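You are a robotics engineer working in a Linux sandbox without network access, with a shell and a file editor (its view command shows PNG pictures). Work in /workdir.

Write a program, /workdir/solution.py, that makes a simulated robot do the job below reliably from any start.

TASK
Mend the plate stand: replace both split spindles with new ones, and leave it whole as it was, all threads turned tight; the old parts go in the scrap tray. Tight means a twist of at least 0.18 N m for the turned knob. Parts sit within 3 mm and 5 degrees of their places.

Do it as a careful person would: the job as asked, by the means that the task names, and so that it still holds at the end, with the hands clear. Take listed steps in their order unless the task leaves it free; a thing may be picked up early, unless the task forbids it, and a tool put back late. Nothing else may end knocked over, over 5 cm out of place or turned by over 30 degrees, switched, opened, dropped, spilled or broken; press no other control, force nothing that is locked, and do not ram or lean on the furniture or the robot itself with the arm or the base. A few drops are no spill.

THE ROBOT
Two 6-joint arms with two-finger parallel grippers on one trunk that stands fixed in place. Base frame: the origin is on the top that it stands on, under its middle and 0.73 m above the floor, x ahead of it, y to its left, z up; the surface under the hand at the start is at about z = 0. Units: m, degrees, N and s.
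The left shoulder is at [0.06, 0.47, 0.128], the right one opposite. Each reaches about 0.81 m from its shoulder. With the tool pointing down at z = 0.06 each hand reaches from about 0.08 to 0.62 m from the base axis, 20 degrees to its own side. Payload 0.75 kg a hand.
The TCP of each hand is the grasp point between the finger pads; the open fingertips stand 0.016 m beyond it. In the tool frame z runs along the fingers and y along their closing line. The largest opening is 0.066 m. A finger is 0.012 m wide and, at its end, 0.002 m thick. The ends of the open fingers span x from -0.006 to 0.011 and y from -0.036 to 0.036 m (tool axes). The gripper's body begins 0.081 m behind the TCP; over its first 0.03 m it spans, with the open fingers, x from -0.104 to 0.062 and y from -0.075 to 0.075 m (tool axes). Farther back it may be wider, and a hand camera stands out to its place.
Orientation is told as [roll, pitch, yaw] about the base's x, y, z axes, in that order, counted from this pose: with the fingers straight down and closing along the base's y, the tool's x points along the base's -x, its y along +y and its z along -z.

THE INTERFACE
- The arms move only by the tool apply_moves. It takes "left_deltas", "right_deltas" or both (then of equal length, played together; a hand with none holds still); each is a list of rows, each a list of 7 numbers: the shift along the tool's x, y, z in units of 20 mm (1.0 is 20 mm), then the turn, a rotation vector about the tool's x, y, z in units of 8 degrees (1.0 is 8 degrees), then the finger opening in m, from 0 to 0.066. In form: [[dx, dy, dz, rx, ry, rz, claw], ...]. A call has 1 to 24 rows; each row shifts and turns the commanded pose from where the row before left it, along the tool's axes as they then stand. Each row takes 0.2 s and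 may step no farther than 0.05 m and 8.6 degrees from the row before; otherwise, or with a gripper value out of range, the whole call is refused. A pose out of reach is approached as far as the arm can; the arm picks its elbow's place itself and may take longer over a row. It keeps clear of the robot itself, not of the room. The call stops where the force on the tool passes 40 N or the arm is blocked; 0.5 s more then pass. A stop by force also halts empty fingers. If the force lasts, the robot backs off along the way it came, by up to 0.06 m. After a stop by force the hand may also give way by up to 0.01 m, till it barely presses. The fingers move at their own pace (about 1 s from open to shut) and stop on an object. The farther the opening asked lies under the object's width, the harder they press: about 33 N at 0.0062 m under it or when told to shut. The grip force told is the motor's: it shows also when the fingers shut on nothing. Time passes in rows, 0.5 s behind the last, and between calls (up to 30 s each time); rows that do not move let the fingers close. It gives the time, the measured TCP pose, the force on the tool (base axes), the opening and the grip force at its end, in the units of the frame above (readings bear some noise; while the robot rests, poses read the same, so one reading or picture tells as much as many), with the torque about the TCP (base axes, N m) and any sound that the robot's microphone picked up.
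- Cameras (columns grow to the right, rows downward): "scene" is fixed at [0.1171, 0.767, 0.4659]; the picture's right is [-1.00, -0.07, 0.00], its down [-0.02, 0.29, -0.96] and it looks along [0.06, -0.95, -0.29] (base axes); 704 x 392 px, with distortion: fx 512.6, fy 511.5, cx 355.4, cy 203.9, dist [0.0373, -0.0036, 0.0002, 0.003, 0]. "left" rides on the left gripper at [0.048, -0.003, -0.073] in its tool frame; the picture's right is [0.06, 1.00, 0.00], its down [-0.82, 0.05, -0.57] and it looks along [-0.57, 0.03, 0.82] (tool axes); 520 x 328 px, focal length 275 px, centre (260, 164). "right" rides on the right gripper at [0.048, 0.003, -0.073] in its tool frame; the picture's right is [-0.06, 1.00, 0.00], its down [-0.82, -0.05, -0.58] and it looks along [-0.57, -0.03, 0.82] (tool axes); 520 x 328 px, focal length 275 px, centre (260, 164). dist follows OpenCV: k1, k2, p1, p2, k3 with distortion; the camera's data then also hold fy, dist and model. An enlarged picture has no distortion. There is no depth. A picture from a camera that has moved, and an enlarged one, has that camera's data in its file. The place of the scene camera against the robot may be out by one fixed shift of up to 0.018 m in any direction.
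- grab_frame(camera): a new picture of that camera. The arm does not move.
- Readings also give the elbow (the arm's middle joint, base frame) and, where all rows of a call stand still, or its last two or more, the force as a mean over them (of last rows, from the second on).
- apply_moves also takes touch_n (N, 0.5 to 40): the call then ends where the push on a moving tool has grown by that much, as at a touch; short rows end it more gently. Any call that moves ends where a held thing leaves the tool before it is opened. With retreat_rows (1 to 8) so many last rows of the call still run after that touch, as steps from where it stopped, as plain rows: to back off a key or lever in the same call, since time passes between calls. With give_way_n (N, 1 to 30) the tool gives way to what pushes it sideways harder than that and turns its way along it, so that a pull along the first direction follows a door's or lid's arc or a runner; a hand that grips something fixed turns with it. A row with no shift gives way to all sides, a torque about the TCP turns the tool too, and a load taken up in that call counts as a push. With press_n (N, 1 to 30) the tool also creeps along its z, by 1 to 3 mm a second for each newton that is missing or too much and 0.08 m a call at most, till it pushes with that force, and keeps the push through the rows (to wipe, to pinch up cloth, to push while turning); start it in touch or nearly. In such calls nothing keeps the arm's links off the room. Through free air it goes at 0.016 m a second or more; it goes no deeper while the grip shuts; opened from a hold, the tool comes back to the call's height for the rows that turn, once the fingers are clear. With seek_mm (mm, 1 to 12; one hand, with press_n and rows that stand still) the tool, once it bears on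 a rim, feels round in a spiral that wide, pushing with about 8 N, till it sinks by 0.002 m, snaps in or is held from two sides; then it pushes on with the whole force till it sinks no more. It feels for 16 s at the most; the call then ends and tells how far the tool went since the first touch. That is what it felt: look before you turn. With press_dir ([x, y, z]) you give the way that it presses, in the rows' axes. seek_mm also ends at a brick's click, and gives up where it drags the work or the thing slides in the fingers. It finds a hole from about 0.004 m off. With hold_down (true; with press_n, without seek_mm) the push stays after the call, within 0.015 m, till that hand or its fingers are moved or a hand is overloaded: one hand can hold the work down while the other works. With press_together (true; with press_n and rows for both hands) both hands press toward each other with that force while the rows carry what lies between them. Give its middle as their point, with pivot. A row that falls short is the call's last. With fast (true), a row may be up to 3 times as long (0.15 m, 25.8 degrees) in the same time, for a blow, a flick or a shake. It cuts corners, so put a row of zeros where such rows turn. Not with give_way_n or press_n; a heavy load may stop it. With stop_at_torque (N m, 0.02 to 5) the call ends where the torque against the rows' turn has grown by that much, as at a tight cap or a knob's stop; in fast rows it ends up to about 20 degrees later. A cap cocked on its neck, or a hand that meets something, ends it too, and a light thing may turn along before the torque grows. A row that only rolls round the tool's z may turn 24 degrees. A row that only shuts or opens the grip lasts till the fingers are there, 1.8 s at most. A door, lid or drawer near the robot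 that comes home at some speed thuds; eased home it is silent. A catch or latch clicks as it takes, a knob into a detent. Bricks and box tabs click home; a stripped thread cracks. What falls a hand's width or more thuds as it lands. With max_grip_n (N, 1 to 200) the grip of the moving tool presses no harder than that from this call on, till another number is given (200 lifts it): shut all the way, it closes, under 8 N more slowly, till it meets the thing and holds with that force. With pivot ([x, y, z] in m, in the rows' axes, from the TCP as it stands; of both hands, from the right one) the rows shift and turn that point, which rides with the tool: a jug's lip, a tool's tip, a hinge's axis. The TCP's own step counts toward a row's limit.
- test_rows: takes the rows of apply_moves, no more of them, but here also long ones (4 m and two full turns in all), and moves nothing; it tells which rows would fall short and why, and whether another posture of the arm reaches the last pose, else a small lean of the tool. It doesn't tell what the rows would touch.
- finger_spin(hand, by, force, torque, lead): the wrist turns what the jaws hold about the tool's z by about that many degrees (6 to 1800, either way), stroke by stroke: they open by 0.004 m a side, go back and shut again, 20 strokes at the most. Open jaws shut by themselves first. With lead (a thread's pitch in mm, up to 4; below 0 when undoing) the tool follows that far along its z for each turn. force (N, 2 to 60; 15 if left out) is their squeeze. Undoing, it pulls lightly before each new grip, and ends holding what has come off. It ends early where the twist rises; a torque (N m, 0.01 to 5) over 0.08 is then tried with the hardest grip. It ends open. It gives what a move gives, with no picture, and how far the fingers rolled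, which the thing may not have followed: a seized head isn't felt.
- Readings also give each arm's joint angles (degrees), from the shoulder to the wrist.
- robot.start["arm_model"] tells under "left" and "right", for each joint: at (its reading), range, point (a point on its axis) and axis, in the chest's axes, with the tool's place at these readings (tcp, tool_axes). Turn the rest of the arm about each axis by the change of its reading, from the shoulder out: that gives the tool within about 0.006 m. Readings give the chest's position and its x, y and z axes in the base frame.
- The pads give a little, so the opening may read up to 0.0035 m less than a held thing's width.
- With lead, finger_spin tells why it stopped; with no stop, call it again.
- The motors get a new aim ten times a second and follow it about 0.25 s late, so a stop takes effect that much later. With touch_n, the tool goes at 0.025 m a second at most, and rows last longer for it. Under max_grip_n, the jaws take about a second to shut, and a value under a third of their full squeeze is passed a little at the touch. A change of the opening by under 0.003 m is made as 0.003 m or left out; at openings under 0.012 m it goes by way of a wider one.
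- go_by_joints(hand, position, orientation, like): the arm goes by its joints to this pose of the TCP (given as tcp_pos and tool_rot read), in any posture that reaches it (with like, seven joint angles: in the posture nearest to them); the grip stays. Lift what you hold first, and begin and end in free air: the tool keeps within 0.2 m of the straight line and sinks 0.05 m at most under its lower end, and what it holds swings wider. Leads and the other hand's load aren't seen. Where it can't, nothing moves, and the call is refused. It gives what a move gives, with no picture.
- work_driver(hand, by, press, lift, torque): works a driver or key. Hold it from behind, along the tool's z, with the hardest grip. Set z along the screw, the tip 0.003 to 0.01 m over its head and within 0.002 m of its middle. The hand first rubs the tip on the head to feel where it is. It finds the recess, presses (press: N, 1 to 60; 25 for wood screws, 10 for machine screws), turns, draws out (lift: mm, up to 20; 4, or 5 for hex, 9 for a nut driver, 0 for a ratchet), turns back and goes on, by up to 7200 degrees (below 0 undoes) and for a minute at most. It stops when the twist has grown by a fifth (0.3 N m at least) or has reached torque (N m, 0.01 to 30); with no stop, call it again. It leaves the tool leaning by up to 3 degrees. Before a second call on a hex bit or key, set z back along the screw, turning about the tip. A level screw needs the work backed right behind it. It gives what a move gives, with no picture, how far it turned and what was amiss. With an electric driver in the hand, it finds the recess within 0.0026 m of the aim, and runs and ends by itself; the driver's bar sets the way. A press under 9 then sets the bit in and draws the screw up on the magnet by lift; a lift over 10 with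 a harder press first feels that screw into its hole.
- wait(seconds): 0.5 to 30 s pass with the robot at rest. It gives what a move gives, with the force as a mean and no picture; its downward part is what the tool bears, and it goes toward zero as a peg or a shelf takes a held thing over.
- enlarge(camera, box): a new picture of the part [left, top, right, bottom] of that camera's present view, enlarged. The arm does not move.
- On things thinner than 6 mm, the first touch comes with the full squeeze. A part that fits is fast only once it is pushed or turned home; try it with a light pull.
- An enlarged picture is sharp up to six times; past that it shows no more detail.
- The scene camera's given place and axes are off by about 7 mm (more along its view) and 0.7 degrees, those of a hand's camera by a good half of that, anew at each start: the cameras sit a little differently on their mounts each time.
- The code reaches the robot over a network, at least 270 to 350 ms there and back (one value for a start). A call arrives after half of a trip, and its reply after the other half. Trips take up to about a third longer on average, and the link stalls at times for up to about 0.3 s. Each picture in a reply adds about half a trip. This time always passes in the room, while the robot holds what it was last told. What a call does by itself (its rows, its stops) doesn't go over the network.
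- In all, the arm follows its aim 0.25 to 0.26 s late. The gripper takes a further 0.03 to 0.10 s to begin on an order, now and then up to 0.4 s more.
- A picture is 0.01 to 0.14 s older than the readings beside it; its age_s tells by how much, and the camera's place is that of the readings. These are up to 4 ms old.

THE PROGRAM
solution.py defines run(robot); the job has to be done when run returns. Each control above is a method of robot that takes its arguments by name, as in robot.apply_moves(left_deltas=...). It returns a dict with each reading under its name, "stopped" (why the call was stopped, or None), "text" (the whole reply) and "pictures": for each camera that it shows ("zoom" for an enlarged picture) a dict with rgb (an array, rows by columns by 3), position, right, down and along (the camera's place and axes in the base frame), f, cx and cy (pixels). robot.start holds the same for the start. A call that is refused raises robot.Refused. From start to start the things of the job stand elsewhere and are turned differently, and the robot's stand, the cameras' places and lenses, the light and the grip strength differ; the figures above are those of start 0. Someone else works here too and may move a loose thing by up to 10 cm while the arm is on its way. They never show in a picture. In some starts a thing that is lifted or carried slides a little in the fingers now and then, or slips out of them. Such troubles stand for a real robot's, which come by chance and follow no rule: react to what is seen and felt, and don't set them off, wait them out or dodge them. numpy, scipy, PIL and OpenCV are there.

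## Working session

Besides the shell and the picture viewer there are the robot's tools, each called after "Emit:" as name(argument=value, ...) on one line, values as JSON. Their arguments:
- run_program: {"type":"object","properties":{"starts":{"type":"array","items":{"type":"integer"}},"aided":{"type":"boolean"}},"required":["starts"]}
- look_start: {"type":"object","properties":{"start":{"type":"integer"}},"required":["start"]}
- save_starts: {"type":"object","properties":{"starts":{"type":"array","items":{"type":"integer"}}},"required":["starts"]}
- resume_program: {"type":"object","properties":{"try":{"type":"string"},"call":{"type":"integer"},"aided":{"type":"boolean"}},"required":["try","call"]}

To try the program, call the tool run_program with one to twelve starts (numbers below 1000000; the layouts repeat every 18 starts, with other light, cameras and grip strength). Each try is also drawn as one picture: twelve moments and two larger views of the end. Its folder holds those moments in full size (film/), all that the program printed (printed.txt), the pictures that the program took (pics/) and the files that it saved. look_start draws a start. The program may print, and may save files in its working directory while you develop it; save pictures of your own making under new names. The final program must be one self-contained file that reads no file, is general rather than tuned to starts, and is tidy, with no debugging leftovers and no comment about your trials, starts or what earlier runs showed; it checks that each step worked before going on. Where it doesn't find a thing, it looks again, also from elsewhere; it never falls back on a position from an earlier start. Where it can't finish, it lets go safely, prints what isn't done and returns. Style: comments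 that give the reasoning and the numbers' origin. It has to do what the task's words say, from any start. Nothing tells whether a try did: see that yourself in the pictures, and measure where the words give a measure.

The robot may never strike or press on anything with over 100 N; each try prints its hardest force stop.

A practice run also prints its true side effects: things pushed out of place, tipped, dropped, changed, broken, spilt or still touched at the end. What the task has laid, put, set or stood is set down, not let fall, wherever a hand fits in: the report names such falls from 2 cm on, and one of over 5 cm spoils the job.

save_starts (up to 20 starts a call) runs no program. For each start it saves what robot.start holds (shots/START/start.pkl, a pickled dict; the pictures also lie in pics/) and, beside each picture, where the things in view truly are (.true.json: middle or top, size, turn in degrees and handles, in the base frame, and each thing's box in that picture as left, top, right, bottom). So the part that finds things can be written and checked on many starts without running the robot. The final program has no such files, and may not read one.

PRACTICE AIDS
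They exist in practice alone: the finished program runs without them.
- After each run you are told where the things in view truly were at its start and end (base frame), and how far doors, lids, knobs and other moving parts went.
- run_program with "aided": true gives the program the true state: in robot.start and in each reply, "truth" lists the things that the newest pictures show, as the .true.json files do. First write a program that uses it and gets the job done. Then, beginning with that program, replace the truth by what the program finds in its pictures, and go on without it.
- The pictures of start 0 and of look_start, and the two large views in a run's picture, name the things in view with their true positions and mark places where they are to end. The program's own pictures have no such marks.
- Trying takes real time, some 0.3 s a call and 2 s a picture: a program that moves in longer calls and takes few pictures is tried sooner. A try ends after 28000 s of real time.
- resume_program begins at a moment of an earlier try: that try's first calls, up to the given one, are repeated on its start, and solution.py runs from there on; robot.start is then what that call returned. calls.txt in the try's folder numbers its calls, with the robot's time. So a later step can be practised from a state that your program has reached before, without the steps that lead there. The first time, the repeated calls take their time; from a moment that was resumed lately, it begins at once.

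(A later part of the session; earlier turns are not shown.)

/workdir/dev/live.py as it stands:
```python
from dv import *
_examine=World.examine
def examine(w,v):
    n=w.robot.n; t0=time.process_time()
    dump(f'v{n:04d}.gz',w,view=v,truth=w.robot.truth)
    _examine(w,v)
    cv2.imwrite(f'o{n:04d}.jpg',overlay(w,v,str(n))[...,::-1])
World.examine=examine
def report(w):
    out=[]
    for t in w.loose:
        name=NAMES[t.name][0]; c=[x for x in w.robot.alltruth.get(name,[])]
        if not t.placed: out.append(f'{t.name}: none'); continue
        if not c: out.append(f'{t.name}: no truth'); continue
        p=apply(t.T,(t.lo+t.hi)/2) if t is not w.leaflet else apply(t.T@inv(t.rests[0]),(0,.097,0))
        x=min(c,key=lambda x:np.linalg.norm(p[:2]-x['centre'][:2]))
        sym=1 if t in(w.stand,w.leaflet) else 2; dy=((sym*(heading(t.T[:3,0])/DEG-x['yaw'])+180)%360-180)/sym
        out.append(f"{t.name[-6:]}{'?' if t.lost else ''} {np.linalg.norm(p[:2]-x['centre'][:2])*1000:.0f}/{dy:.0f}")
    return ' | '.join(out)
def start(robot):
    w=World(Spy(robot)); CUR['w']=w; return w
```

```bash
cd /workdir; ls; ls dev dev/src; wc -l dev/src/*.py; cat dev/build.py; cat solution.py
```

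```text
dev
pics
runs
shots
solution.py
start0
dev:
__pycache__
aided.py
build.py
core.py
dv.py
dv_old.py
ex.py
held.py
lands.py
layouts.json
live.py
models.py
ov.py
sim.py
src
t1.py
t10.py
t11.py
t12.py
t13.py
t14.py
t15.py
t16.py
t17.py
t18.py
t19.py
t2.py
t20.py
t21.py
t22.py
t23.py
t24.py
t25.py
t26.py
t27.py
t28.py
t29.py
t3.py
t30.py
t31.py
t32.py
t33.py
t34.py
t35.py
t36.py
t37.py
t4.py
t5.py
t6.py
t7.py
t8.py
t9.py
track.py
vis.py
viz.py

dev/src:
a_geometry.py
b_filter.py
c_shapes.py
d_vision.py
e_arm.py
f_world.py
g_job.py
  162 dev/src/a_geometry.py
  123 dev/src/b_filter.py
  160 dev/src/c_shapes.py
  311 dev/src/d_vision.py
  295 dev/src/e_arm.py
  286 dev/src/f_world.py
  559 dev/src/g_job.py
 1896 total
import glob,sys
def core(): return ''.join(open(f).read() for f in sorted(glob.glob('/workdir/dev/src/*.py')))
if __name__=='__main__':
    open('/workdir/dev/core.py','w').write(core())
import os; os.environ['OPENBLAS_NUM_THREADS']='1'
import sys; sys.path.insert(0,'/workdir/dev')
from live import *
def run(robot):
    quiet(); w=start(robot); t=time.process_time()
    try: w.survey()
    except Exception as e: traceback.print_exc(); say(repr(e))
    say(w.robot.n,w.robot.t,round(time.process_time()-t),report(w),(w.tally[:,0]/(w.tally.sum(1)+1e-9)).round(2),w.tally.sum(1).round())
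```

```bash
cd /workdir; cat dev/src/a_geometry.py dev/src/b_filter.py dev/src/c_shapes.py
```

```text
import contextlib
import itertools

import cv2
import numpy as np
from scipy.spatial.transform import Rotation

MM, DEG = 0.001, np.pi / 180
X, Y, Z = np.eye(3)


class Trouble(Exception):
    """A step did not work. It is tried again a few times, from a new look at things."""


class Slipped(Trouble):
    """What a hand held has left its fingers."""


# ---------------------------------------------------------------- geometry
# Poses are 4 x 4 matrices. Most functions take stacks of them, so that many can be weighed at once.

def turn(axis, angle):
    """Rotation about coordinate axis 0, 1 or 2."""
    c, s = np.cos(angle), np.sin(angle)
    R = np.zeros(np.shape(angle) + (3, 3))
    i, j = (axis + 1) % 3, (axis + 2) % 3
    R[..., axis, axis] = 1
    R[..., i, i] = R[..., j, j] = c
    R[..., j, i], R[..., i, j] = s, -s
    return R


def rot(vector):
    return cv2.Rodrigues(np.array(vector, float))[0]


def rotvec(R):
    return Rotation.from_matrix(R).as_rotvec()


def pose(p=(0, 0, 0), R=np.eye(3)):
    T = np.zeros(np.broadcast_shapes(np.shape(p)[:-1], R.shape[:-2]) + (4, 4))
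    T[..., :3, :3], T[..., :3, 3], T[..., 3, 3] = R, p, 1
    return T


def flat(x, y, yaw, z=0):
    return pose(np.stack(np.broadcast_arrays(x, y, z), -1), turn(2, yaw))


def inv(T):
    return np.linalg.inv(T)


def apply(T, points):
    return np.asarray(points) @ T[:3, :3].T + T[:3, 3]


def raised(T, height):
    return pose(height * Z) @ T


def unit(v):
    return v / (np.linalg.norm(v, axis=-1, keepdims=True) + 1e-12)


def heading(v):
    return np.arctan2(v[..., 1], v[..., 0])


def yaw_of(T):
    """How a thing is turned on the table. Whichever way it rests, its y axis tells."""
    return heading(T[:3, 1]) - np.pi / 2


def spins(T, count=48):
    """Poses of a round thing, each turned about its own axis in equal steps."""
    return (T[..., None, :, :] @ flat(0, 0, np.arange(count) * 2 * np.pi / count)).reshape(-1, 4, 4)


def angle(a, b):
    return np.arccos(np.clip((unit(a) * unit(b)).sum(-1), -1, 1))


def apart(A, B):
    """Distance and angle between two poses."""
    return np.linalg.norm(A[:3, 3] - B[:3, 3]), np.linalg.norm(rotvec(A[:3, :3].T @ B[:3, :3]))


def between(A, B, t):
    R = A[:3, :3] @ rot(t * rotvec(A[:3, :3].T @ B[:3, :3]))
    return pose((1 - t) * A[:3, 3] + t * B[:3, 3], R)


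def adjoint(T):
    """Maps a small shift and turn in the frame T to one about the world's origin."""
    R = T[:3, :3]
    return np.block([[R, np.cross(T[:3, 3], R.T).T], [np.zeros((3, 3)), R]])


def spread(shift, tilt):
    """Six standard deviations from mm and degrees, each one number or three."""
    return np.r_[np.broadcast_to(shift, 3) * MM, np.broadcast_to(tilt, 3) * DEG]


DOWN = np.diag([-1., 1, -1])        # the tool's axes at roll, pitch and yaw 0


def tool_pose(p, yaw, tilt=0, roll=0):
    """The fingers point down, and by `tilt` towards the heading `yaw`."""
    return pose(p, turn(2, yaw) @ turn(1, -tilt) @ turn(0, roll) @ DOWN)


# -------------------------------------------------------------- kinematics
# Link sizes as robot.start["arm_model"] gives them. The upper arm is cranked.
UPPER, FORE, HAND, CRANK = 0.30594, 0.3, 0.1997, 11.31 * DEG


def chain(q):
    """Elbow, wrist and the link rotations in the shoulder's frame."""
    q = np.moveaxis(np.asarray(q), -1, 0)
    A = turn(2, q[0])
    elbow = (A @ turn(1, q[1] + CRANK))[..., 2] * UPPER
    B = A @ turn(1, q[1] + q[2])
    C = B @ turn(2, q[3]) @ turn(1, q[4])
    return elbow, elbow + B[..., 2] * FORE, A, B, C @ turn(2, q[5]), C


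def forward(q):
    _, wrist, _, _, D, _ = chain(q)
    return pose(wrist + D[..., 2] * HAND, D)


def inverse(T):
    """The elbow-up joint angles for a tool pose in the shoulder's frame; NaN where it is too far."""
    w = T[..., :3, 3] - T[..., :3, 2] * HAND
    d = np.linalg.norm(w, axis=-1)
    d = np.where((0.05 < d) & (d < UPPER + FORE), d, np.nan)
    swing, lean = heading(w), np.arccos(w[..., 2] / d)
    upper = lean - np.arccos((UPPER**2 + d * d - FORE**2) / (2 * UPPER * d)) - CRANK
    fore = lean + np.arccos((FORE**2 + d * d - UPPER**2) / (2 * FORE * d))
    M = turn(1, -fore) @ turn(2, -swing) @ T[..., :3, :3]
    return np.stack([swing, upper, fore - upper, heading(M[..., 2]), np.arccos(np.clip(M[..., 2, 2], -1, 1)),
                     np.arctan2(M[..., 2, 1], -M[..., 2, 0])], -1)


def joint_axes(q):
    """Each joint's axis and a point on it."""
    elbow, wrist, A, B, D, C = chain(q)
    return (np.array([Z, A[:, 1], A[:, 1], B[:, 2], C[:, 1], D[:, 2]]),
            np.array([0 * Z, 0 * Z, elbow, wrist, wrist, wrist]))


def weight_torque(q):
    """Torque of the links' weight on each joint; rough masses do, as the give is estimated."""
    axes, points = joint_axes(q)
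    hand = points[3] + chain(q)[4] @ [-0.015, 0, 0.07]
    torque = np.zeros(6)
    for last, mass, at in ((1, 0.8, points[2] / 2), (2, 0.6, (points[2] + points[3]) / 2), (5, 0.9, hand)):
        torque[:last + 1] += (axes * np.cross(at - points, -9.81 * mass * Z)).sum(1)[:last + 1]
    return torque


# -------------------------------------------------------------- estimation
# The readings are millimetres and degrees off, and the tenons need better than a millimetre.
# So one Kalman filter holds the errors of both arms and all cameras together with the poses
# of all things, and every picture refines all of them. Its z = 0 is the table top.

class Filter:
    SIZE = 160

    def __init__(self):
        self.P = np.zeros((self.SIZE, self.SIZE))
        self.frames, self.used = [], 0

    def claim(self, frame, sigma):
        k = slice(self.used, self.used + len(sigma))
        self.used = k.stop
        self.P[k, k] = np.diag(sigma**2)
        self.frames.append(frame)
        return k

    def root(self):
        """S with S S' = P: errors are S z with z of unit spread."""
        value, vector = np.linalg.eigh(self.P)
        keep = value > 1e-14
        return vector[:, keep] * np.sqrt(value[keep])

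    def correct(self, dx):
        for frame in self.frames:
            frame.correct(dx[frame.k])

    def save(self):
        return self.P.copy(), [(f.parent, f.local.copy()) for f in self.frames]

    def restore(self, saved):
        self.P = saved[0].copy()
        for frame, (parent, local) in zip(self.frames, saved[1]):
            frame.parent, frame.local = parent, local.copy()


class Frame:
    """An uncertain pose `local` in its parent frame (None is the table)."""

    def __init__(self, filter_, parent, local, sigma):
        self.filter, self.parent, self.local = filter_, parent, local
        self.k = filter_.claim(self, sigma)

    @property
    def T(self):
        return self.local if self.parent is None else self.parent.T @ self.local

    @property
    def p(self):
        return self.T[:3, 3]

    def jacobian(self):
        """How the frame moves in the world with each of the filter's errors."""
        A = np.zeros((6, Filter.SIZE)) if self.parent is None else self.parent.jacobian()
        A[:, self.k] += adjoint(self.T)
        return A

    def correct(self, dx):
        self.local = self.local @ pose(dx[:3], rot(dx[3:]))

    def loosen(self, sigma, about=None):
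        """It may have moved by so much, along and about the table's axes or those of the world pose `about`."""
        A = adjoint(inv(self.T) @ (pose(self.p) if about is None else about))
        self.filter.P[self.k, self.k] += A * sigma**2 @ A.T

    def doubt(self, point):
        """The covariance of where a point on this frame lies in the world."""
        A = self.jacobian()
        J = A[:3] + np.cross(A[3:].T, point).T
        return J @ self.filter.P @ J.T

    def put(self, parent, local, sigma):
        """Forget what was known of this pose and start from a new one."""
        self.parent, self.local = parent, local
        self.filter.P[self.k, :] = self.filter.P[:, self.k] = 0
        self.loosen(sigma)

    def attach(self, parent, twin=np.eye(4)):
        """Ride on another frame from now on, with all that is known kept. A symmetric thing may be
        counted in another of its equal poses, its `twin`."""
        T, A = self.T @ twin, self.jacobian()
        if parent is not None:
            A = A - parent.jacobian()
        M = np.eye(Filter.SIZE)
        M[self.k] = adjoint(inv(T)) @ A
        self.filter.P = M @ self.filter.P @ M.T
        self.parent, self.local = parent, T if parent is None else inv(parent.T) @ T


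class Joints(Frame):
    """An arm's chain. `local` holds each joint's zero error, and its give in rad per N m."""

    def __init__(self, filter_, shoulder):
        sigma = np.array([2, 2, 2, 2, 2, 2, 0, 0.4, 0.4, 1, 1, 0]) * DEG
        super().__init__(filter_, shoulder, np.zeros(12), sigma)
        self.q = np.zeros(6)

    def true(self, q):
        return q + self.local[:6] + self.local[6:] * weight_torque(q)

    def reading(self, q_true):
        q = q_true - self.local[:6]
        for _ in range(2):
            q = q + q_true - self.true(q)
        return q

    @property
    def T(self):
        return self.parent.T @ forward(self.true(self.q))

    def jacobian(self):
        axes, points = joint_axes(self.true(self.q))
        J = adjoint(self.parent.T) @ np.vstack([np.cross(points, axes).T, axes.T])
        A = self.parent.jacobian()
        A[:, self.k] += np.hstack([J, J * weight_torque(self.q)])
        return A

    def correct(self, dx):
        self.local = self.local + dx


# ------------------------------------------------------------------ shapes

# Colours as log(red / green), log(green / blue) and log(brightness), each less that of the table in
# the same picture, so that light and colour cast drop out. Means and spreads, measured in pictures.
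TABLE, WOOD, DARK, PALE, RED, PAPER = range(6)
PAINTS = np.array([[(0, 0, -0.08), (0.03, 0.03, 0.28)], [(0.21, 0.15, -0.38), (0.06, 0.06, 0.38)],
                   [(0, -0.07, -0.95), (0.06, 0.08, 0.35)], [(-0.055, -0.095, 0.27), (0.025, 0.03, 0.17)],
                   [(0.65, -0.17, -0.75), (0.17, 0.06, 0.4)], [(-0.14, -0.2, 0.25), (0.04, 0.045, 0.3)],
                   [(0, -0.1, -0.4), (0.3, 0.3, 1)]], np.float32)           # the last is anything else


class Thing(Frame):
    """A rigid thing of boxes (two corners) and lathe-turned parts (x, y, profile of r and z), in mm.
    If `edged` boxes are given, only their edges are looked for. It lies on the table in one of its `rests`."""

    def __init__(self, filter_, name, boxes=(), lathes=(), edged=None, rests=(np.eye(4),), paint=WOOD):
        super().__init__(filter_, None, np.eye(4), np.zeros(6))
        self.name, self.rests, self.paint = name, np.array(rests), paint
        self.placed = False             # whether there is a pose for it at all
        self.lost = None                # while its pose is in doubt: the centre, reach and swing of the search
        self.boxes = np.array(boxes, float).reshape(-1, 2, 3) * MM
        self.lathes = [(np.array([x, y]) * MM, np.array(p, float) * MM) for x, y, p in lathes]
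        hulls = [[[*(o - p[:, 0].max()), p[0, 1]], [*(o + p[:, 0].max()), p[-1, 1]]] for o, p in self.lathes]
        self.hulls = np.concatenate([self.boxes, np.reshape(hulls, (-1, 2, 3))])
        self.lo, self.hi = self.hulls[:, 0].min(0), self.hulls[:, 1].max(0)
        self.edged = self.boxes if edged is None else np.array(edged) * MM
        # Points well inside the thing: from any side, the picture has its paint there.
        rng = np.random.default_rng(0)
        self.core = np.vstack([a + (b - a) * rng.uniform(0.1, 0.9, (int(np.sort(b - a)[1:].prod()**0.3 * 125), 3)) for a, b in self.edged]
                              + [[(*o, z) for z in np.arange(p[0, 1] + 0.008, p[-1, 1] - 0.006, 0.012)] for o, p in self.lathes])

    def lay(self, rest):
        """Take in that it lies on the table in that rest: its height and two tilts are known from that."""
        T, filter_ = self.T @ inv(rest), self.filter
        H = (adjoint(pose(-T[:3, 3])) @ self.jacobian())[2:5]
        gain = filter_.P @ H.T @ inv(H @ filter_.P @ H.T + 1e-9 * np.eye(3))
        filter_.correct(gain @ np.r_[-T[2, 3], np.cross(T[:3, 2], Z)[:2]])
        filter_.P = filter_.P - gain @ H @ filter_.P
        T = self.T @ inv(rest)
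        self.local = flat(*T[:2, 3], yaw_of(T)) @ rest

    @property
    def middle(self):
        return apply(self.T, (self.lo + self.hi) / 2)

    def corners(self):
        return np.array(list(itertools.product(*zip(self.lo, self.hi))))

    def marks(self):
        """Its boxes' corners and its axes' ends in the world: the same set for poses that look the same."""
        return apply(self.T, [p for box in self.boxes for p in itertools.product(*box.T)]
                     + [(*o, z) for o, profile in self.lathes for z in profile[[0, -1], 1]])

    def outline(self, eye, step):
        """Points on the edges that face `eye`, `step` rad apart, and their tangents, in the thing's frame."""
        ends = []
        for box, a, i, j in itertools.product(self.edged, range(3), (0, 1), (0, 1)):
            u, v = (a + 1) % 3, (a + 2) % 3
            if (eye[u] > box[i, u]) == i or (eye[v] > box[j, v]) == j:
                ends.append(box.copy()[None])
                ends[-1][..., u], ends[-1][..., v] = box[i, u], box[j, v]
        for o, profile in self.lathes:
            def on(k, a):
                r, z = profile[k, 0], profile[k, 1]
                return np.stack(np.broadcast_arrays(o[0] + r * np.cos(a + phi), o[1] + r * np.sin(a + phi), z), -1)

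            rho, phi = np.hypot(*(eye[:2] - o)) + 1e-9, heading(eye[:2] - o)
            (r, z), (dr, dz) = profile[:-1].T, np.diff(profile, axis=0).T
            limit = dz * r + dr * (eye[2] - z)              # a cone shows where dz rho cos(a) passes this
            k = np.flatnonzero(abs(limit) < dz * rho)[:, None]
            ends += [on(k + [0, 1], side * np.arccos(limit[k] / dz[k] / rho)) for side in (-1, 1)]
            shows = np.outer(dz * rho, np.cos((np.arange(48) + 0.5) * np.pi / 24)) > limit[:, None]
            k, a = np.nonzero((shows[1:] != shows[:-1]) & (dr[:-1] * dz[1:] > dz[:-1] * dr[1:])[:, None])
            ends.append(on(k[:, None] + 1, (a[:, None] + [0, 1]) * np.pi / 24))         # the convex rims
        a, b = np.concatenate(ends).swapaxes(0, 1)
        sweep = np.r_[0, np.cumsum(angle(a - eye, b - eye))]
        t, k = np.modf(np.interp(np.arange(step / 2, sweep[-1], step), sweep, np.arange(len(sweep))))
        k = k.astype(int)
        return a[k] + t[:, None] * (b - a)[k], unit(b - a)[k]

    def hides(self, eye, points, grow=-0.3 * MM):
        """Which of the points (own frame) the thing covers as seen from `eye`."""
        d = points - eye
        d[abs(d) < 1e-9] = 1e-9
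        hidden = np.zeros(len(d), bool)

        def crosses(box, rays):
            t0, t1 = (box[0] - grow - eye) / rays, (box[1] + grow - eye) / rays
            enter, leave = np.minimum(t0, t1).max(1), np.maximum(t0, t1).min(1)
            return (enter < leave) & (enter < 1) & (leave > 0)

        for box in self.boxes:
            hidden |= crosses(box, d)
        for (o, profile), hull in zip(self.lathes, self.hulls[len(self.boxes):]):
            near = np.flatnonzero(crosses(hull, d))
            e, rays = eye[:2] - o, d[near]
            levels = np.linspace(profile[0, 1] + 2e-4, profile[-1, 1] - 2e-4, 24)
            closest = -(rays[:, :2] @ e) / (rays[:, :2]**2).sum(1)
            t = np.clip(np.column_stack([closest, (levels - eye[2]) / rays[:, 2:]]), 0, 1)
            r = np.interp(eye[2] + t * rays[:, 2:], profile[:, 1], profile[:, 0], -1, -1)
            hidden[near] |= (np.hypot(e[0] + t * rays[:, :1], e[1] + t * rays[:, 1:2]) < r + grow).any(1)
        return hidden

    def distance(self, points, solid=False):
        """Distance of world points from the thing or, if `solid`, from the box around it; below zero inside."""
        p = apply(inv(self.T), points)[..., None, :]
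        if solid:
            out = np.maximum(self.lo - p, p - self.hi)[..., 0, :]
            return np.linalg.norm(np.maximum(out, 0), axis=-1) + np.minimum(out.max(-1), 0)
        out, n = np.maximum(self.hulls[:, 0] - p, p - self.hulls[:, 1]), len(self.boxes)
        low, high = self.hulls[n:, 0, :2], self.hulls[n:, 1, :2]        # turned parts count as cylinders
        out[..., n:, 0] = np.linalg.norm(p[..., :2] - (low + high) / 2, axis=-1) - (high - low)[:, 0] / 2
        out[..., n:, 1] = -1
        return (np.linalg.norm(np.maximum(out, 0), axis=-1) + np.minimum(out.max(-1), 0)).min(-1)

    def balls(self):
        """A row of balls (x, y, z, r) that stands for a slim thing when it is carried."""
        size = self.hi - self.lo
        r, axis = np.sort(size)[1] / 2, np.eye(3)[size.argmax()]
        steps = np.linspace(-1, 1, int(size.max() / r / 1.5) + 1) * (size.max() / 2 - r)
        return np.column_stack([(self.lo + self.hi) / 2 + np.outer(steps, axis), np.full(len(steps), r)])

    def footprint(self):
        """Points of the box around the thing that cover the table under it, as it usually rests."""
        counts = np.where(abs(self.rests[0][2, :3]) > 0.7, 1, (self.hi - self.lo) // 0.03 + 2).astype(int)
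        return np.array(list(itertools.product(*map(np.linspace, self.lo, self.hi, counts))))


def lying(radius, middle, slope=0):
    """A round thing on its side, with the point `middle` mm up its axis over the origin."""
    return pose(np.array([-middle, 0, radius]) * MM, turn(1, np.pi / 2 - slope * DEG))


# Sizes in mm, measured from close pictures. The stand's x runs along it, y from front to back.
ROW_Y, POST_X, HOLE_X = -45, (-118, 118), (-70.5, -23.5, 23.5, 70.5)
SEAT_Z, BASE_Z, RAIL_Z, KNOB_Z, STUD_Z = 22, 36, 156, 176, 188
POST = [(0, 36), (10.5, 36), (10.5, 52), (8, 57), (10.3, 63), (8.3, 71), (10, 96), (8.3, 121), (10.3, 129), (8, 135),
        (10.5, 140), (10.5, 156), (0, 156)]
STUD = [(0, 156), (3, 156), (3, 188), (0, 188)]
DOWEL = [(0, 36), (5.5, 36), (5.5, 101), (0, 101)]
STAND = dict(
    boxes=[[(-140, -65, 12), (140, -25, 36)], [(-140, 25, 12), (140, 65, 36)], [(-126, -75, 0), (-102.5, 75, 12)],
           [(102.5, -75, 0), (126, 75, 12)], [(-135, 33.4, 101), (135, 57, 115)]],
    lathes=[(x, ROW_Y, part) for x in POST_X for part in (POST, STUD)]
    + [(x, 45, DOWEL) for x in (-117.5, *HOLE_X, 117.5)])
RAIL = dict(boxes=[[(-135, -13, 0), (135, 13, 20)]])
KNOB = dict(lathes=[(0, 0, [(0, 0), (11, 0), (11, 4), (8.5, 8), (14.5, 14), (14.5, 26.3), (8, 33), (0, 35)])],
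            rests=[np.eye(4), lying(14.5, 17)])
HALF_SPINDLE = [(0, 0), (3, 0), (4, 1.5), (4, 14), (6.5, 14), (6.5, 22), (4.8, 26), (6.2, 31), (5, 37), (6.5, 64)]
SPINDLE = dict(lathes=[(0, 0, HALF_SPINDLE + [(r, 148 - z) for r, z in HALF_SPINDLE[::-1]])], rests=[lying(6.5, 74)])
BLOCK = dict(boxes=[[(-25, -50, 0), (25, 50, 22)]], paint=PALE)
SPARE_PLACES = (0, -26, 8), (0, 26, 8)
TRAY = dict(boxes=[[(-40.5, -94, 0), (40.5, 94, 4)], [(-40.5, -94, 0), (-37, 94, 32)], [(37, -94, 0), (40.5, 94, 32)],
                   [(-40.5, -94, 0), (40.5, -90, 32)], [(-40.5, 90, 0), (40.5, 94, 32)]],
            edged=[[(-40.5, -94, 0), (40.5, 94, 32)]], paint=RED)
# The leaflet is a board that leans back by 30 degrees; the box behind its face covers its prop and foot.
LEAFLET = dict(boxes=[[(-210, 0, 0), (210, 170, 302)]], edged=[[(-210, 0, 0), (210, 1, 302)]],
               rests=[pose(4 * MM * Z, turn(0, -30 * DEG))], paint=PAPER)
```

```bash
cd /workdir; cat dev/src/d_vision.py
```

```text
# ------------------------------------------------------------------ vision

# A finger's outline in the tool's frame (mm; y counts from the pad), measured in the hand's own
# pictures: up the near outer edge, over the tip and down the far inner edge. Then its knuckle.
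FINGER = np.array([(16.75, 19.15, -25), (8.16, 1.69, 16.61), (8.16, 0.08, 16.61), (-1.68, 0, 16.45),
                   (-15.55, 3.82, -22)])
KNUCKLE = np.array([(31, 4, -46), (31, 80, -46)])
# Relative changes of red, green and blue become one of brightness and two of hue, so that the light
# does not matter. The woods differ little in hue, so hue counts more.
TONES = np.array([(1 / 3, 3, 0), (1 / 3, -3, 2), (1 / 3, 0, -2)], np.float32)


def finger(points, gap, side):
    return (points * MM + [0, gap / 2, 0]) * [1, side, 1]


class View:
    """One picture, with the frame of the camera that took it."""

    def __init__(self, picture, camera):
        self.camera, self.rgb, self.f = camera, picture["rgb"], picture["f"]
        self.centre = np.array([picture["cx"], picture["cy"]]) - 0.5
        self.size = np.array(self.rgb.shape[1::-1])
        if "dist" in picture:
            def matrix(fy):
                return np.array([[self.f, 0, self.centre[0]], [0, fy, self.centre[1]], [0, 0, 1]])
            self.rgb = cv2.undistort(self.rgb, matrix(picture["fy"]), np.array(picture["dist"]), None, matrix(self.f))
        self.smooth = cv2.GaussianBlur(self.rgb.astype(np.float32), (0, 0), 0.7) + 12
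        self.mask = np.zeros(self.rgb.shape[:2], np.uint8)      # the hand's own fingers
        self.balls = np.zeros((0, 4))                           # arms that may stand in the way
        self.T = camera.T

    def pixels(self, points):
        p = (np.asarray(points) - self.T[:3, 3]) @ self.T[:3, :3]
        return p[..., :2] / np.maximum(p[..., 2:], 1e-3) * self.f + self.centre

    def rays(self, pixels):
        d = (np.asarray(pixels, float) - self.centre) / self.f
        return unit(np.concatenate([d, np.ones_like(d[..., :1])], -1) @ self.T[:3, :3].T)

    def mask_fingers(self, tool, gap):
        for side in (-1, 1):
            blade = self.pixels(apply(tool, finger(FINGER, gap, side)))
            knuckle = self.pixels(apply(tool, finger(KNUCKLE, gap, side)))
            far = blade[4] + 2 * (blade[4] - blade[3])
            for shape in ([*blade[:4], far], [blade[0], *knuckle, [knuckle[1, 0], far[1]], far]):
                cv2.fillPoly(self.mask, [np.clip(shape, -3e4, 3e4).astype(np.int32)], 1)
        self.mask = cv2.dilate(self.mask, np.ones((9, 9)))

    def inside(self, u, border=3):
        return (u > border).all(-1) & (u < self.size - 1 - border).all(-1)

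    def visible(self, points, things):
        u = self.pixels(points)
        free = self.inside(u)
        free[free] = self.mask[u[free, 1].astype(int), u[free, 0].astype(int)] == 0
        eye = self.T[:3, 3]
        if len(self.balls):
            d, c = points[free] - eye, self.balls[:, :3] - eye
            t = np.clip(d @ c.T / (d * d).sum(1)[:, None], 0, 1)
            free[free] = (np.linalg.norm(t[..., None] * d[:, None] - c, axis=2) > self.balls[:, 3]).all(1)
        for thing in things:
            back = inv(thing.T)
            free[free] = ~thing.hides(apply(back, eye), apply(back, points[free]))
        return free

    def edges(self, things, others, step=5):
        """Where the things' edges should show: world points, pixels, normals and the thing's number."""
        self.T, parts = self.camera.T, []
        for number, thing in enumerate(things):
            T = thing.T
            points, tangents = thing.outline(apply(inv(T), self.T[:3, 3]), step / self.f)
            parts.append(np.column_stack([apply(T, points), tangents @ T[:3, :3].T, np.full(len(points), number)]))
        parts = np.vstack(parts)
        parts = parts[self.visible(parts[:, :3], {*things, *others})]
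        return self.project(parts[:, :3], parts[:, 3:6]) + (parts[:, 6].astype(int),)

    def project(self, points, tangents):
        u = self.pixels(points)
        return points, u, unit((self.pixels(points + 1e-4 * tangents) - u)[..., ::-1] * 1e4 * [1, -1])

    def steps_across(self, u, n, reach):
        """The steps in tone within `reach` pixels along the normals: offsets, strengths, tone changes."""
        k, rgb = np.arange(-reach - 2, reach + 3), 0
        for aside in (-1.5, 0, 1.5):
            at = ((u + aside * n[:, ::-1] * [1, -1])[:, None] + k[:, None] * n[:, None]).astype(np.float32)
            rgb += cv2.remap(self.smooth, at[..., 0], at[..., 1], cv2.INTER_LINEAR, borderMode=cv2.BORDER_REPLICATE)
        slope, level = (rgb[:, 2:] - rgb[:, :-2]) / 2, rgb[:, 2:-2]
        changes = [s / level @ TONES for s in (slope[:, :-2], slope[:, 1:-1], slope[:, 2:])]
        a, b, c = np.linalg.norm(changes, axis=-1)
        offsets = k[2:-2] + np.clip(0.5 * (a - c) / np.minimum(a - 2 * b + c, -1e-9), -0.5, 0.5)
        return offsets, np.where((b >= a) & (b > c), b, 0), changes[1]

    def agreement(self, things, others):
        """How many edge points of the things should show, and by how much more of them lie on a step in
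        the picture than 4 pixels beside one: 0.4 to 0.8 for a right pose, mostly under 0.25 for a wrong one."""
        _, u, n, _ = self.edges(things, others, step=3)
        if len(u) < 8:
            return 0, 0
        offsets, strength, _ = self.steps_across(u, n, 6)
        strength = strength**2 / (strength**2 + 0.04**2)
        left, on, right = ((strength * np.exp(-0.5 * (offsets - aside)**2)).max(1).mean() for aside in (-4, 0, 4))
        return len(u), on - (left + right) / 2

    def sensitivity(self, points, n):
        """Pixels along the normal per small world shift and turn of the points."""
        R = self.T[:3, :3]
        p = (points - self.T[:3, 3]) @ R
        J = (np.column_stack([n, -(n * p[:, :2]).sum(1) / p[:, 2]]) * (self.f / p[:, 2:])) @ R.T
        return np.hstack([J, np.cross(points, J)])

    def edge_maps(self):
        """For eight directions, how much an edge that runs that way stands out near each pixel."""
        if not hasattr(self, "maps"):
            tones = np.log(self.smooth) @ TONES
            gx, gy = cv2.Sobel(tones, -1, 1, 0) / 8, cv2.Sobel(tones, -1, 0, 1) / 8
            total, maps = (gx**2 + gy**2).sum(2), []
            for a in np.arange(8) * np.pi / 8:
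                share = ((gx * np.cos(a) + gy * np.sin(a))**2).sum(2) / (total + 1e-9)
                m = (share**3 * total / (total + 0.04**2)).astype(np.float32)
                m = cv2.GaussianBlur(cv2.dilate(m, np.ones((3, 3))), (0, 0), 1.5)
                m -= cv2.blur(m, (21, 21))
                m[self.mask > 0] = m[[0, -1]] = m[:, [0, -1]] = 0
                maps.append(m)
            self.maps = np.array(maps)
        return self.maps

    def colours(self, u):
        rgb = np.log(self.smooth[u[..., 1].astype(int), u[..., 0].astype(int)])
        return np.stack([rgb[..., 0] - rgb[..., 1], rgb[..., 1] - rgb[..., 2], rgb.mean(-1)], -1)

    def table_colour(self, things, otherwise):
        """The commonest colour where the table in front of the robot should show."""
        spots = np.mgrid[4:43, -40:41, 0:1].reshape(3, -1).T * 0.01
        colours = self.colours(self.pixels(spots[self.visible(spots, things)]) + 0.5)
        if len(colours) < 80:
            return otherwise
        some = colours[::len(colours) // 40]
        alike = np.linalg.norm(some[:, None, :2] - colours[:, :2], axis=2) < 0.05
        return np.median(colours[alike[alike.sum(1).argmax()]], 0)

    def paints(self, u):
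        """For pixels, how likely each of the paints is."""
        off = (self.colours(u + 0.5) - self.table)[..., None, :] - PAINTS[:, 0]
        odds = np.exp(-0.5 * ((off / PAINTS[:, 1])**2).sum(-1)) / PAINTS[:, 1].prod(1) + 1e-9
        odds /= odds.sum(-1, keepdims=True)
        odds[..., PAPER] += 0.7 * (odds[..., WOOD] + odds[..., PALE])       # it bears drawings of the stand
        return odds

    def paints_on(self, thing, others):
        points = apply(thing.T, thing.core)
        return self.paints(self.pixels(points[self.visible(points, set(others) - {thing})]))

    def support(self, u, n):
        """Sum of the edge maps over the last axis of pixels and normals."""
        way = np.round(np.arctan2(n[..., 1], n[..., 0]) * 8 / np.pi).astype(int) % 8
        u = np.clip(np.round(u), 0, self.size - 1).astype(int)
        return self.edge_maps()[way, u[..., 1], u[..., 0]].sum(-1)


def match(offsets, strength, H, z, sigma):
    """Softly pair edge points with the steps in the picture and solve for the whitened errors `z`."""
    dz = np.zeros_like(z)
    for _ in range(5):
        fit = strength * np.exp(-0.5 * ((offsets - (H @ dz)[:, None]) / sigma)**2)
        total = fit.sum(1)
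        target, weight = (fit * offsets).sum(1) / (total + 1e-9), total / (total + 0.15)
        # Neighbouring points on an edge err alike, so each counts as half a measurement.
        weighted = H.T * weight * 0.5 / sigma**2
        information = weighted @ H + np.eye(len(z))
        dz = np.linalg.solve(information, weighted @ target - z)
    return dz, information, weight


def calibrate_camera(view, tool, gap):
    """Find how a hand's camera sits on its mount from the outline of the dark fingers."""
    filter_ = tool.filter
    S = filter_.root()
    z = np.zeros(S.shape[1])
    for reach, sigma in ((36, 16), (24, 9), (14, 5), (8, 2.5), (4, 1.2), (3, 0.7), (3, 0.6)):
        view.T, parts = view.camera.T, []
        for side, (i, count, start, end) in itertools.product((-1, 1), ((0, 20, .3, .97), (2, 5, .2, .8), (3, 24, .03, .95))):
            a, b = apply(tool.T, finger(FINGER[i:i + 2], gap, side))
            parts.append(view.project(a + np.outer(np.linspace(start, end, count), b - a), side * (a - b)))
        points, u, n = map(np.vstack, zip(*parts))
        points, u, n = (a[view.inside(u)] for a in (points, u, n))
        offsets, strength, slope = view.steps_across(u, n, reach)
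        strength = np.where(slope[..., 0] > 0, strength, 0)**2
        H = view.sensitivity(points, n) @ (tool.jacobian() - view.camera.jacobian()) @ S
        dz, information, weight = match(offsets, strength / (strength + 0.1**2), H, z, sigma)
        z += dz
        filter_.correct(S @ dz)
    filter_.P = S @ np.linalg.solve(information, S.T)
    return weight.mean()


def align(view, things, others, S, rng):
    """Where the filter is too unsure to pair edges one by one: draw likely errors, keep those under
    which the edges lie best on the picture's, and draw again around them."""
    points, u, n, owner = view.edges(things, others, step=7)
    if len(u) < 8:
        return np.zeros(S.shape[1])
    H, camera = np.zeros((len(u), 2, S.shape[1])), view.camera.jacobian()
    for number, thing in enumerate(things):
        mine, A = owner == number, (thing.jacobian() - camera) @ S
        for axis in (0, 1):
            H[mine, axis] = view.sensitivity(points[mine], np.tile(np.eye(2)[axis], (mine.sum(), 1))) @ A
    U, size, V = np.linalg.svd(H.reshape(2 * len(u), -1) / np.sqrt(len(u)), full_matrices=False)
    keep = size > 0.8                                   # the errors that move the edges by about a pixel
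    if size[0] < 2:
        return np.zeros(S.shape[1])
    modes = (U * size)[:, keep].T * np.sqrt(len(u))
    best, reach = np.zeros((1, keep.sum())), np.full(keep.sum(), 1.3)
    for count in (6000, 2400, 1600, 1000, 600):
        draws = best[rng.integers(len(best), size=count)] + rng.normal(size=(count, keep.sum())) * reach
        draws = np.vstack([best, draws])
        score = np.concatenate([view.support(u + (d @ modes).reshape(len(d), -1, 2), n)
                                for d in np.array_split(draws, 8)]) / len(u) - 0.002 * (draws**2).sum(1)
        best = draws[np.argsort(-score)[:count // 100]]
        reach = np.minimum(reach * 0.75, count / 1000 / size[keep])
    return V[keep].T @ best[0]


def fit_edges(view, things, others, rng):
    """Refine the filter until the things' edges lie on the picture's."""
    filter_ = view.camera.filter
    S = filter_.root()
    z = align(view, things, others, S, rng)
    filter_.correct(S @ z)
    for sigma in (3.5, 2.2, 1.4, 0.9, 0.9):
        points, u, n, owner = view.edges(things, others)
        if len(u) < 8:
            return
        offsets, strength, _ = view.steps_across(u, n, int(2.2 * sigma + 2))
        J, camera = view.sensitivity(points, n), view.camera.jacobian()
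        H = np.zeros((len(u), len(z)))
        for number, thing in enumerate(things):
            H[owner == number] = J[owner == number] @ ((thing.jacobian() - camera) @ S)
        dz, information, _ = match(offsets, strength**2 / (strength**2 + 0.025**2), H, z, sigma)
        z += dz
        filter_.correct(S @ dz)
    filter_.P = S @ np.linalg.solve(information, S.T)
    view.T = view.camera.T


def search(view, group, others, centre, reach, swing, rng):
    """The best few poses on the table for a thing and what stands on it, each with the way it rests:
    within `reach` of `centre` (x, y, yaw) and turned from that by no more than `swing`.
    They are judged by its paint, bare table around it, the edges that show from above, and by how much
    of the paint in the picture it accounts for. The table may seem too high or low to a camera."""
    thing, view.T = group[0], view.camera.T
    pixels = np.stack(np.meshgrid(*(np.arange(0, size, 2) for size in view.size)), -1).reshape(-1, 2)
    rays = view.rays(pixels)
    ground = view.T[:3, 3] + rays * view.T[2, 3] / np.maximum(-rays[:, 2:], 0.1)
    paints, shown = view.paints(pixels), view.visible(ground, others)
    # Walls look like paper and bright table like the block, so these two go by their wooden drawings and spindles.
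    mass = (paints[:, WOOD if thing.paint in (PAPER, PALE) else thing.paint] > 0.8) * shown + 1e-9
    spots = rng.choice(pixels, 40, p=mass / mass.sum()).astype(np.float32)
    paints[~shown] = 0.25                                   # hidden: neither for nor against
    paints = cv2.GaussianBlur(paints.astype(np.float32).reshape((view.size[1] + 1) // 2, -1, len(PAINTS)), (0, 0), 0.8)
    slop = np.sqrt(view.camera.doubt(np.array([*centre[:2], 0]))[2, 2])
    found = []
    for rest in thing.rests:
        core, rims = [], []
        for part in group:
            T = rest @ inv(thing.T) @ part.T
            core.append(np.column_stack([apply(T, part.core), np.full(len(part.core), part.paint)]))
            eye = apply(inv(T), Z)
            points, tangents = part.outline(eye, 0.005)
            rims.append(np.hstack([apply(T, points), apply(T, points + MM * tangents)])[~part.hides(eye, points)])
        core, rims = (rng.permutation(np.vstack(a))[:70] for a in (core, rims))
        corners = apply(rest, thing.corners())[:, :2]
        around = turn(2, np.arange(16) * np.pi / 8)[..., 0]
        around[:, :2] = corners.mean(0) + (np.ptp(corners, axis=0) / 2 + 0.012) * np.clip(around[:, :2] * 1.5, -1, 1)
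        points = np.vstack([core[:, :3], around, rims[:, :3], rims[:, 3:]]).astype(np.float32)
        paint, n = np.r_[core[:, 3], [TABLE] * 16].astype(int), len(core)
        spacing = 0.008 + 0.05 * np.linalg.norm(np.ptp(core[:, :3], axis=0))

        def score(draws):
            M = (inv(view.T) @ flat(*draws.T))[:, :3].astype(np.float32)
            p = points @ np.swapaxes(M[..., :3], 1, 2) + M[:, None, :, 3]
            scale = view.f / np.maximum(p[..., 2:], 1e-3)
            u = p[..., :2] * scale + view.centre.astype(np.float32)
            cell = np.clip(u[:, :n + 16], 0, view.size - 1).astype(int) // 2
            hits = paints[cell[..., 1], cell[..., 0], paint]
            inner, (on, beyond) = hits[:, :n].mean(1), np.split(u[:, n + 16:], 2, 1)
            if thing.paint == PAPER:                        # its face must be turned to the camera
                inner *= (unit(M[..., 3]) * M[..., 1]).sum(1) > 0.2
            total, fair = inner.copy(), inner > np.quantile(inner, 0.85 * (len(draws) > 1000))
            edges = view.support(on[fair], (beyond - on)[fair, :, ::-1] * [1, -1]) / len(rims)
            gaps = (spots**2).sum(1) - 2 * u[fair, :n] @ spots.T + (u[fair, :n]**2 - (spacing * scale[fair, :n])**2 / 2).sum(2)[..., None]
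            total[fair] += 0.4 * hits[fair, n:].mean(1) + inner[fair] * 2.5 * edges + (gaps.min(1) < 0).mean(1)
            return total - 0.02 * (draws[:, 3] / slop)**2

        draws = rng.uniform(-1, 1, (int(8000 + 1.6e5 * reach**2), 4)) * [reach, reach, swing, slop] + [*centre, 0]
        for step in (0.015, 0.01, 0.007, 0.004, 0.002, 0.001):
            scores = np.concatenate([score(d) for d in np.array_split(draws, len(draws) // 2000 + 3)])
            order, best = np.argsort(-scores)[:2000], []
            while len(order) and len(best) < 20:            # the best draw of each neighbourhood
                best.append(order[0])
                off = draws[order] - draws[order[0]]
                order = order[(np.hypot(*off[:, :2].T) > 0.025 + slop) | (np.cos(off[:, 2]) < 0.9)]
            best, scores = draws[best], scores[best]
            shifts = rng.normal(size=(2400 // len(best), *best.shape)) * step * [1, 1, 8, 0]
            sight = (best - [*view.T[:2, 3], 0, view.T[2, 3]]) * [1, 1, 0, 1] / view.T[2, 3]
            shifts += sight * rng.normal(size=(*shifts.shape[:2], 1)) * min(slop, 2 * step)
            draws = np.vstack([best, *(best + shifts)])
        found += [(s, flat(*draw) @ rest, rest) for s, draw in zip(scores, best)]
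    return [f[1:] for f in sorted(found, key=lambda f: -f[0])[:3]]
```

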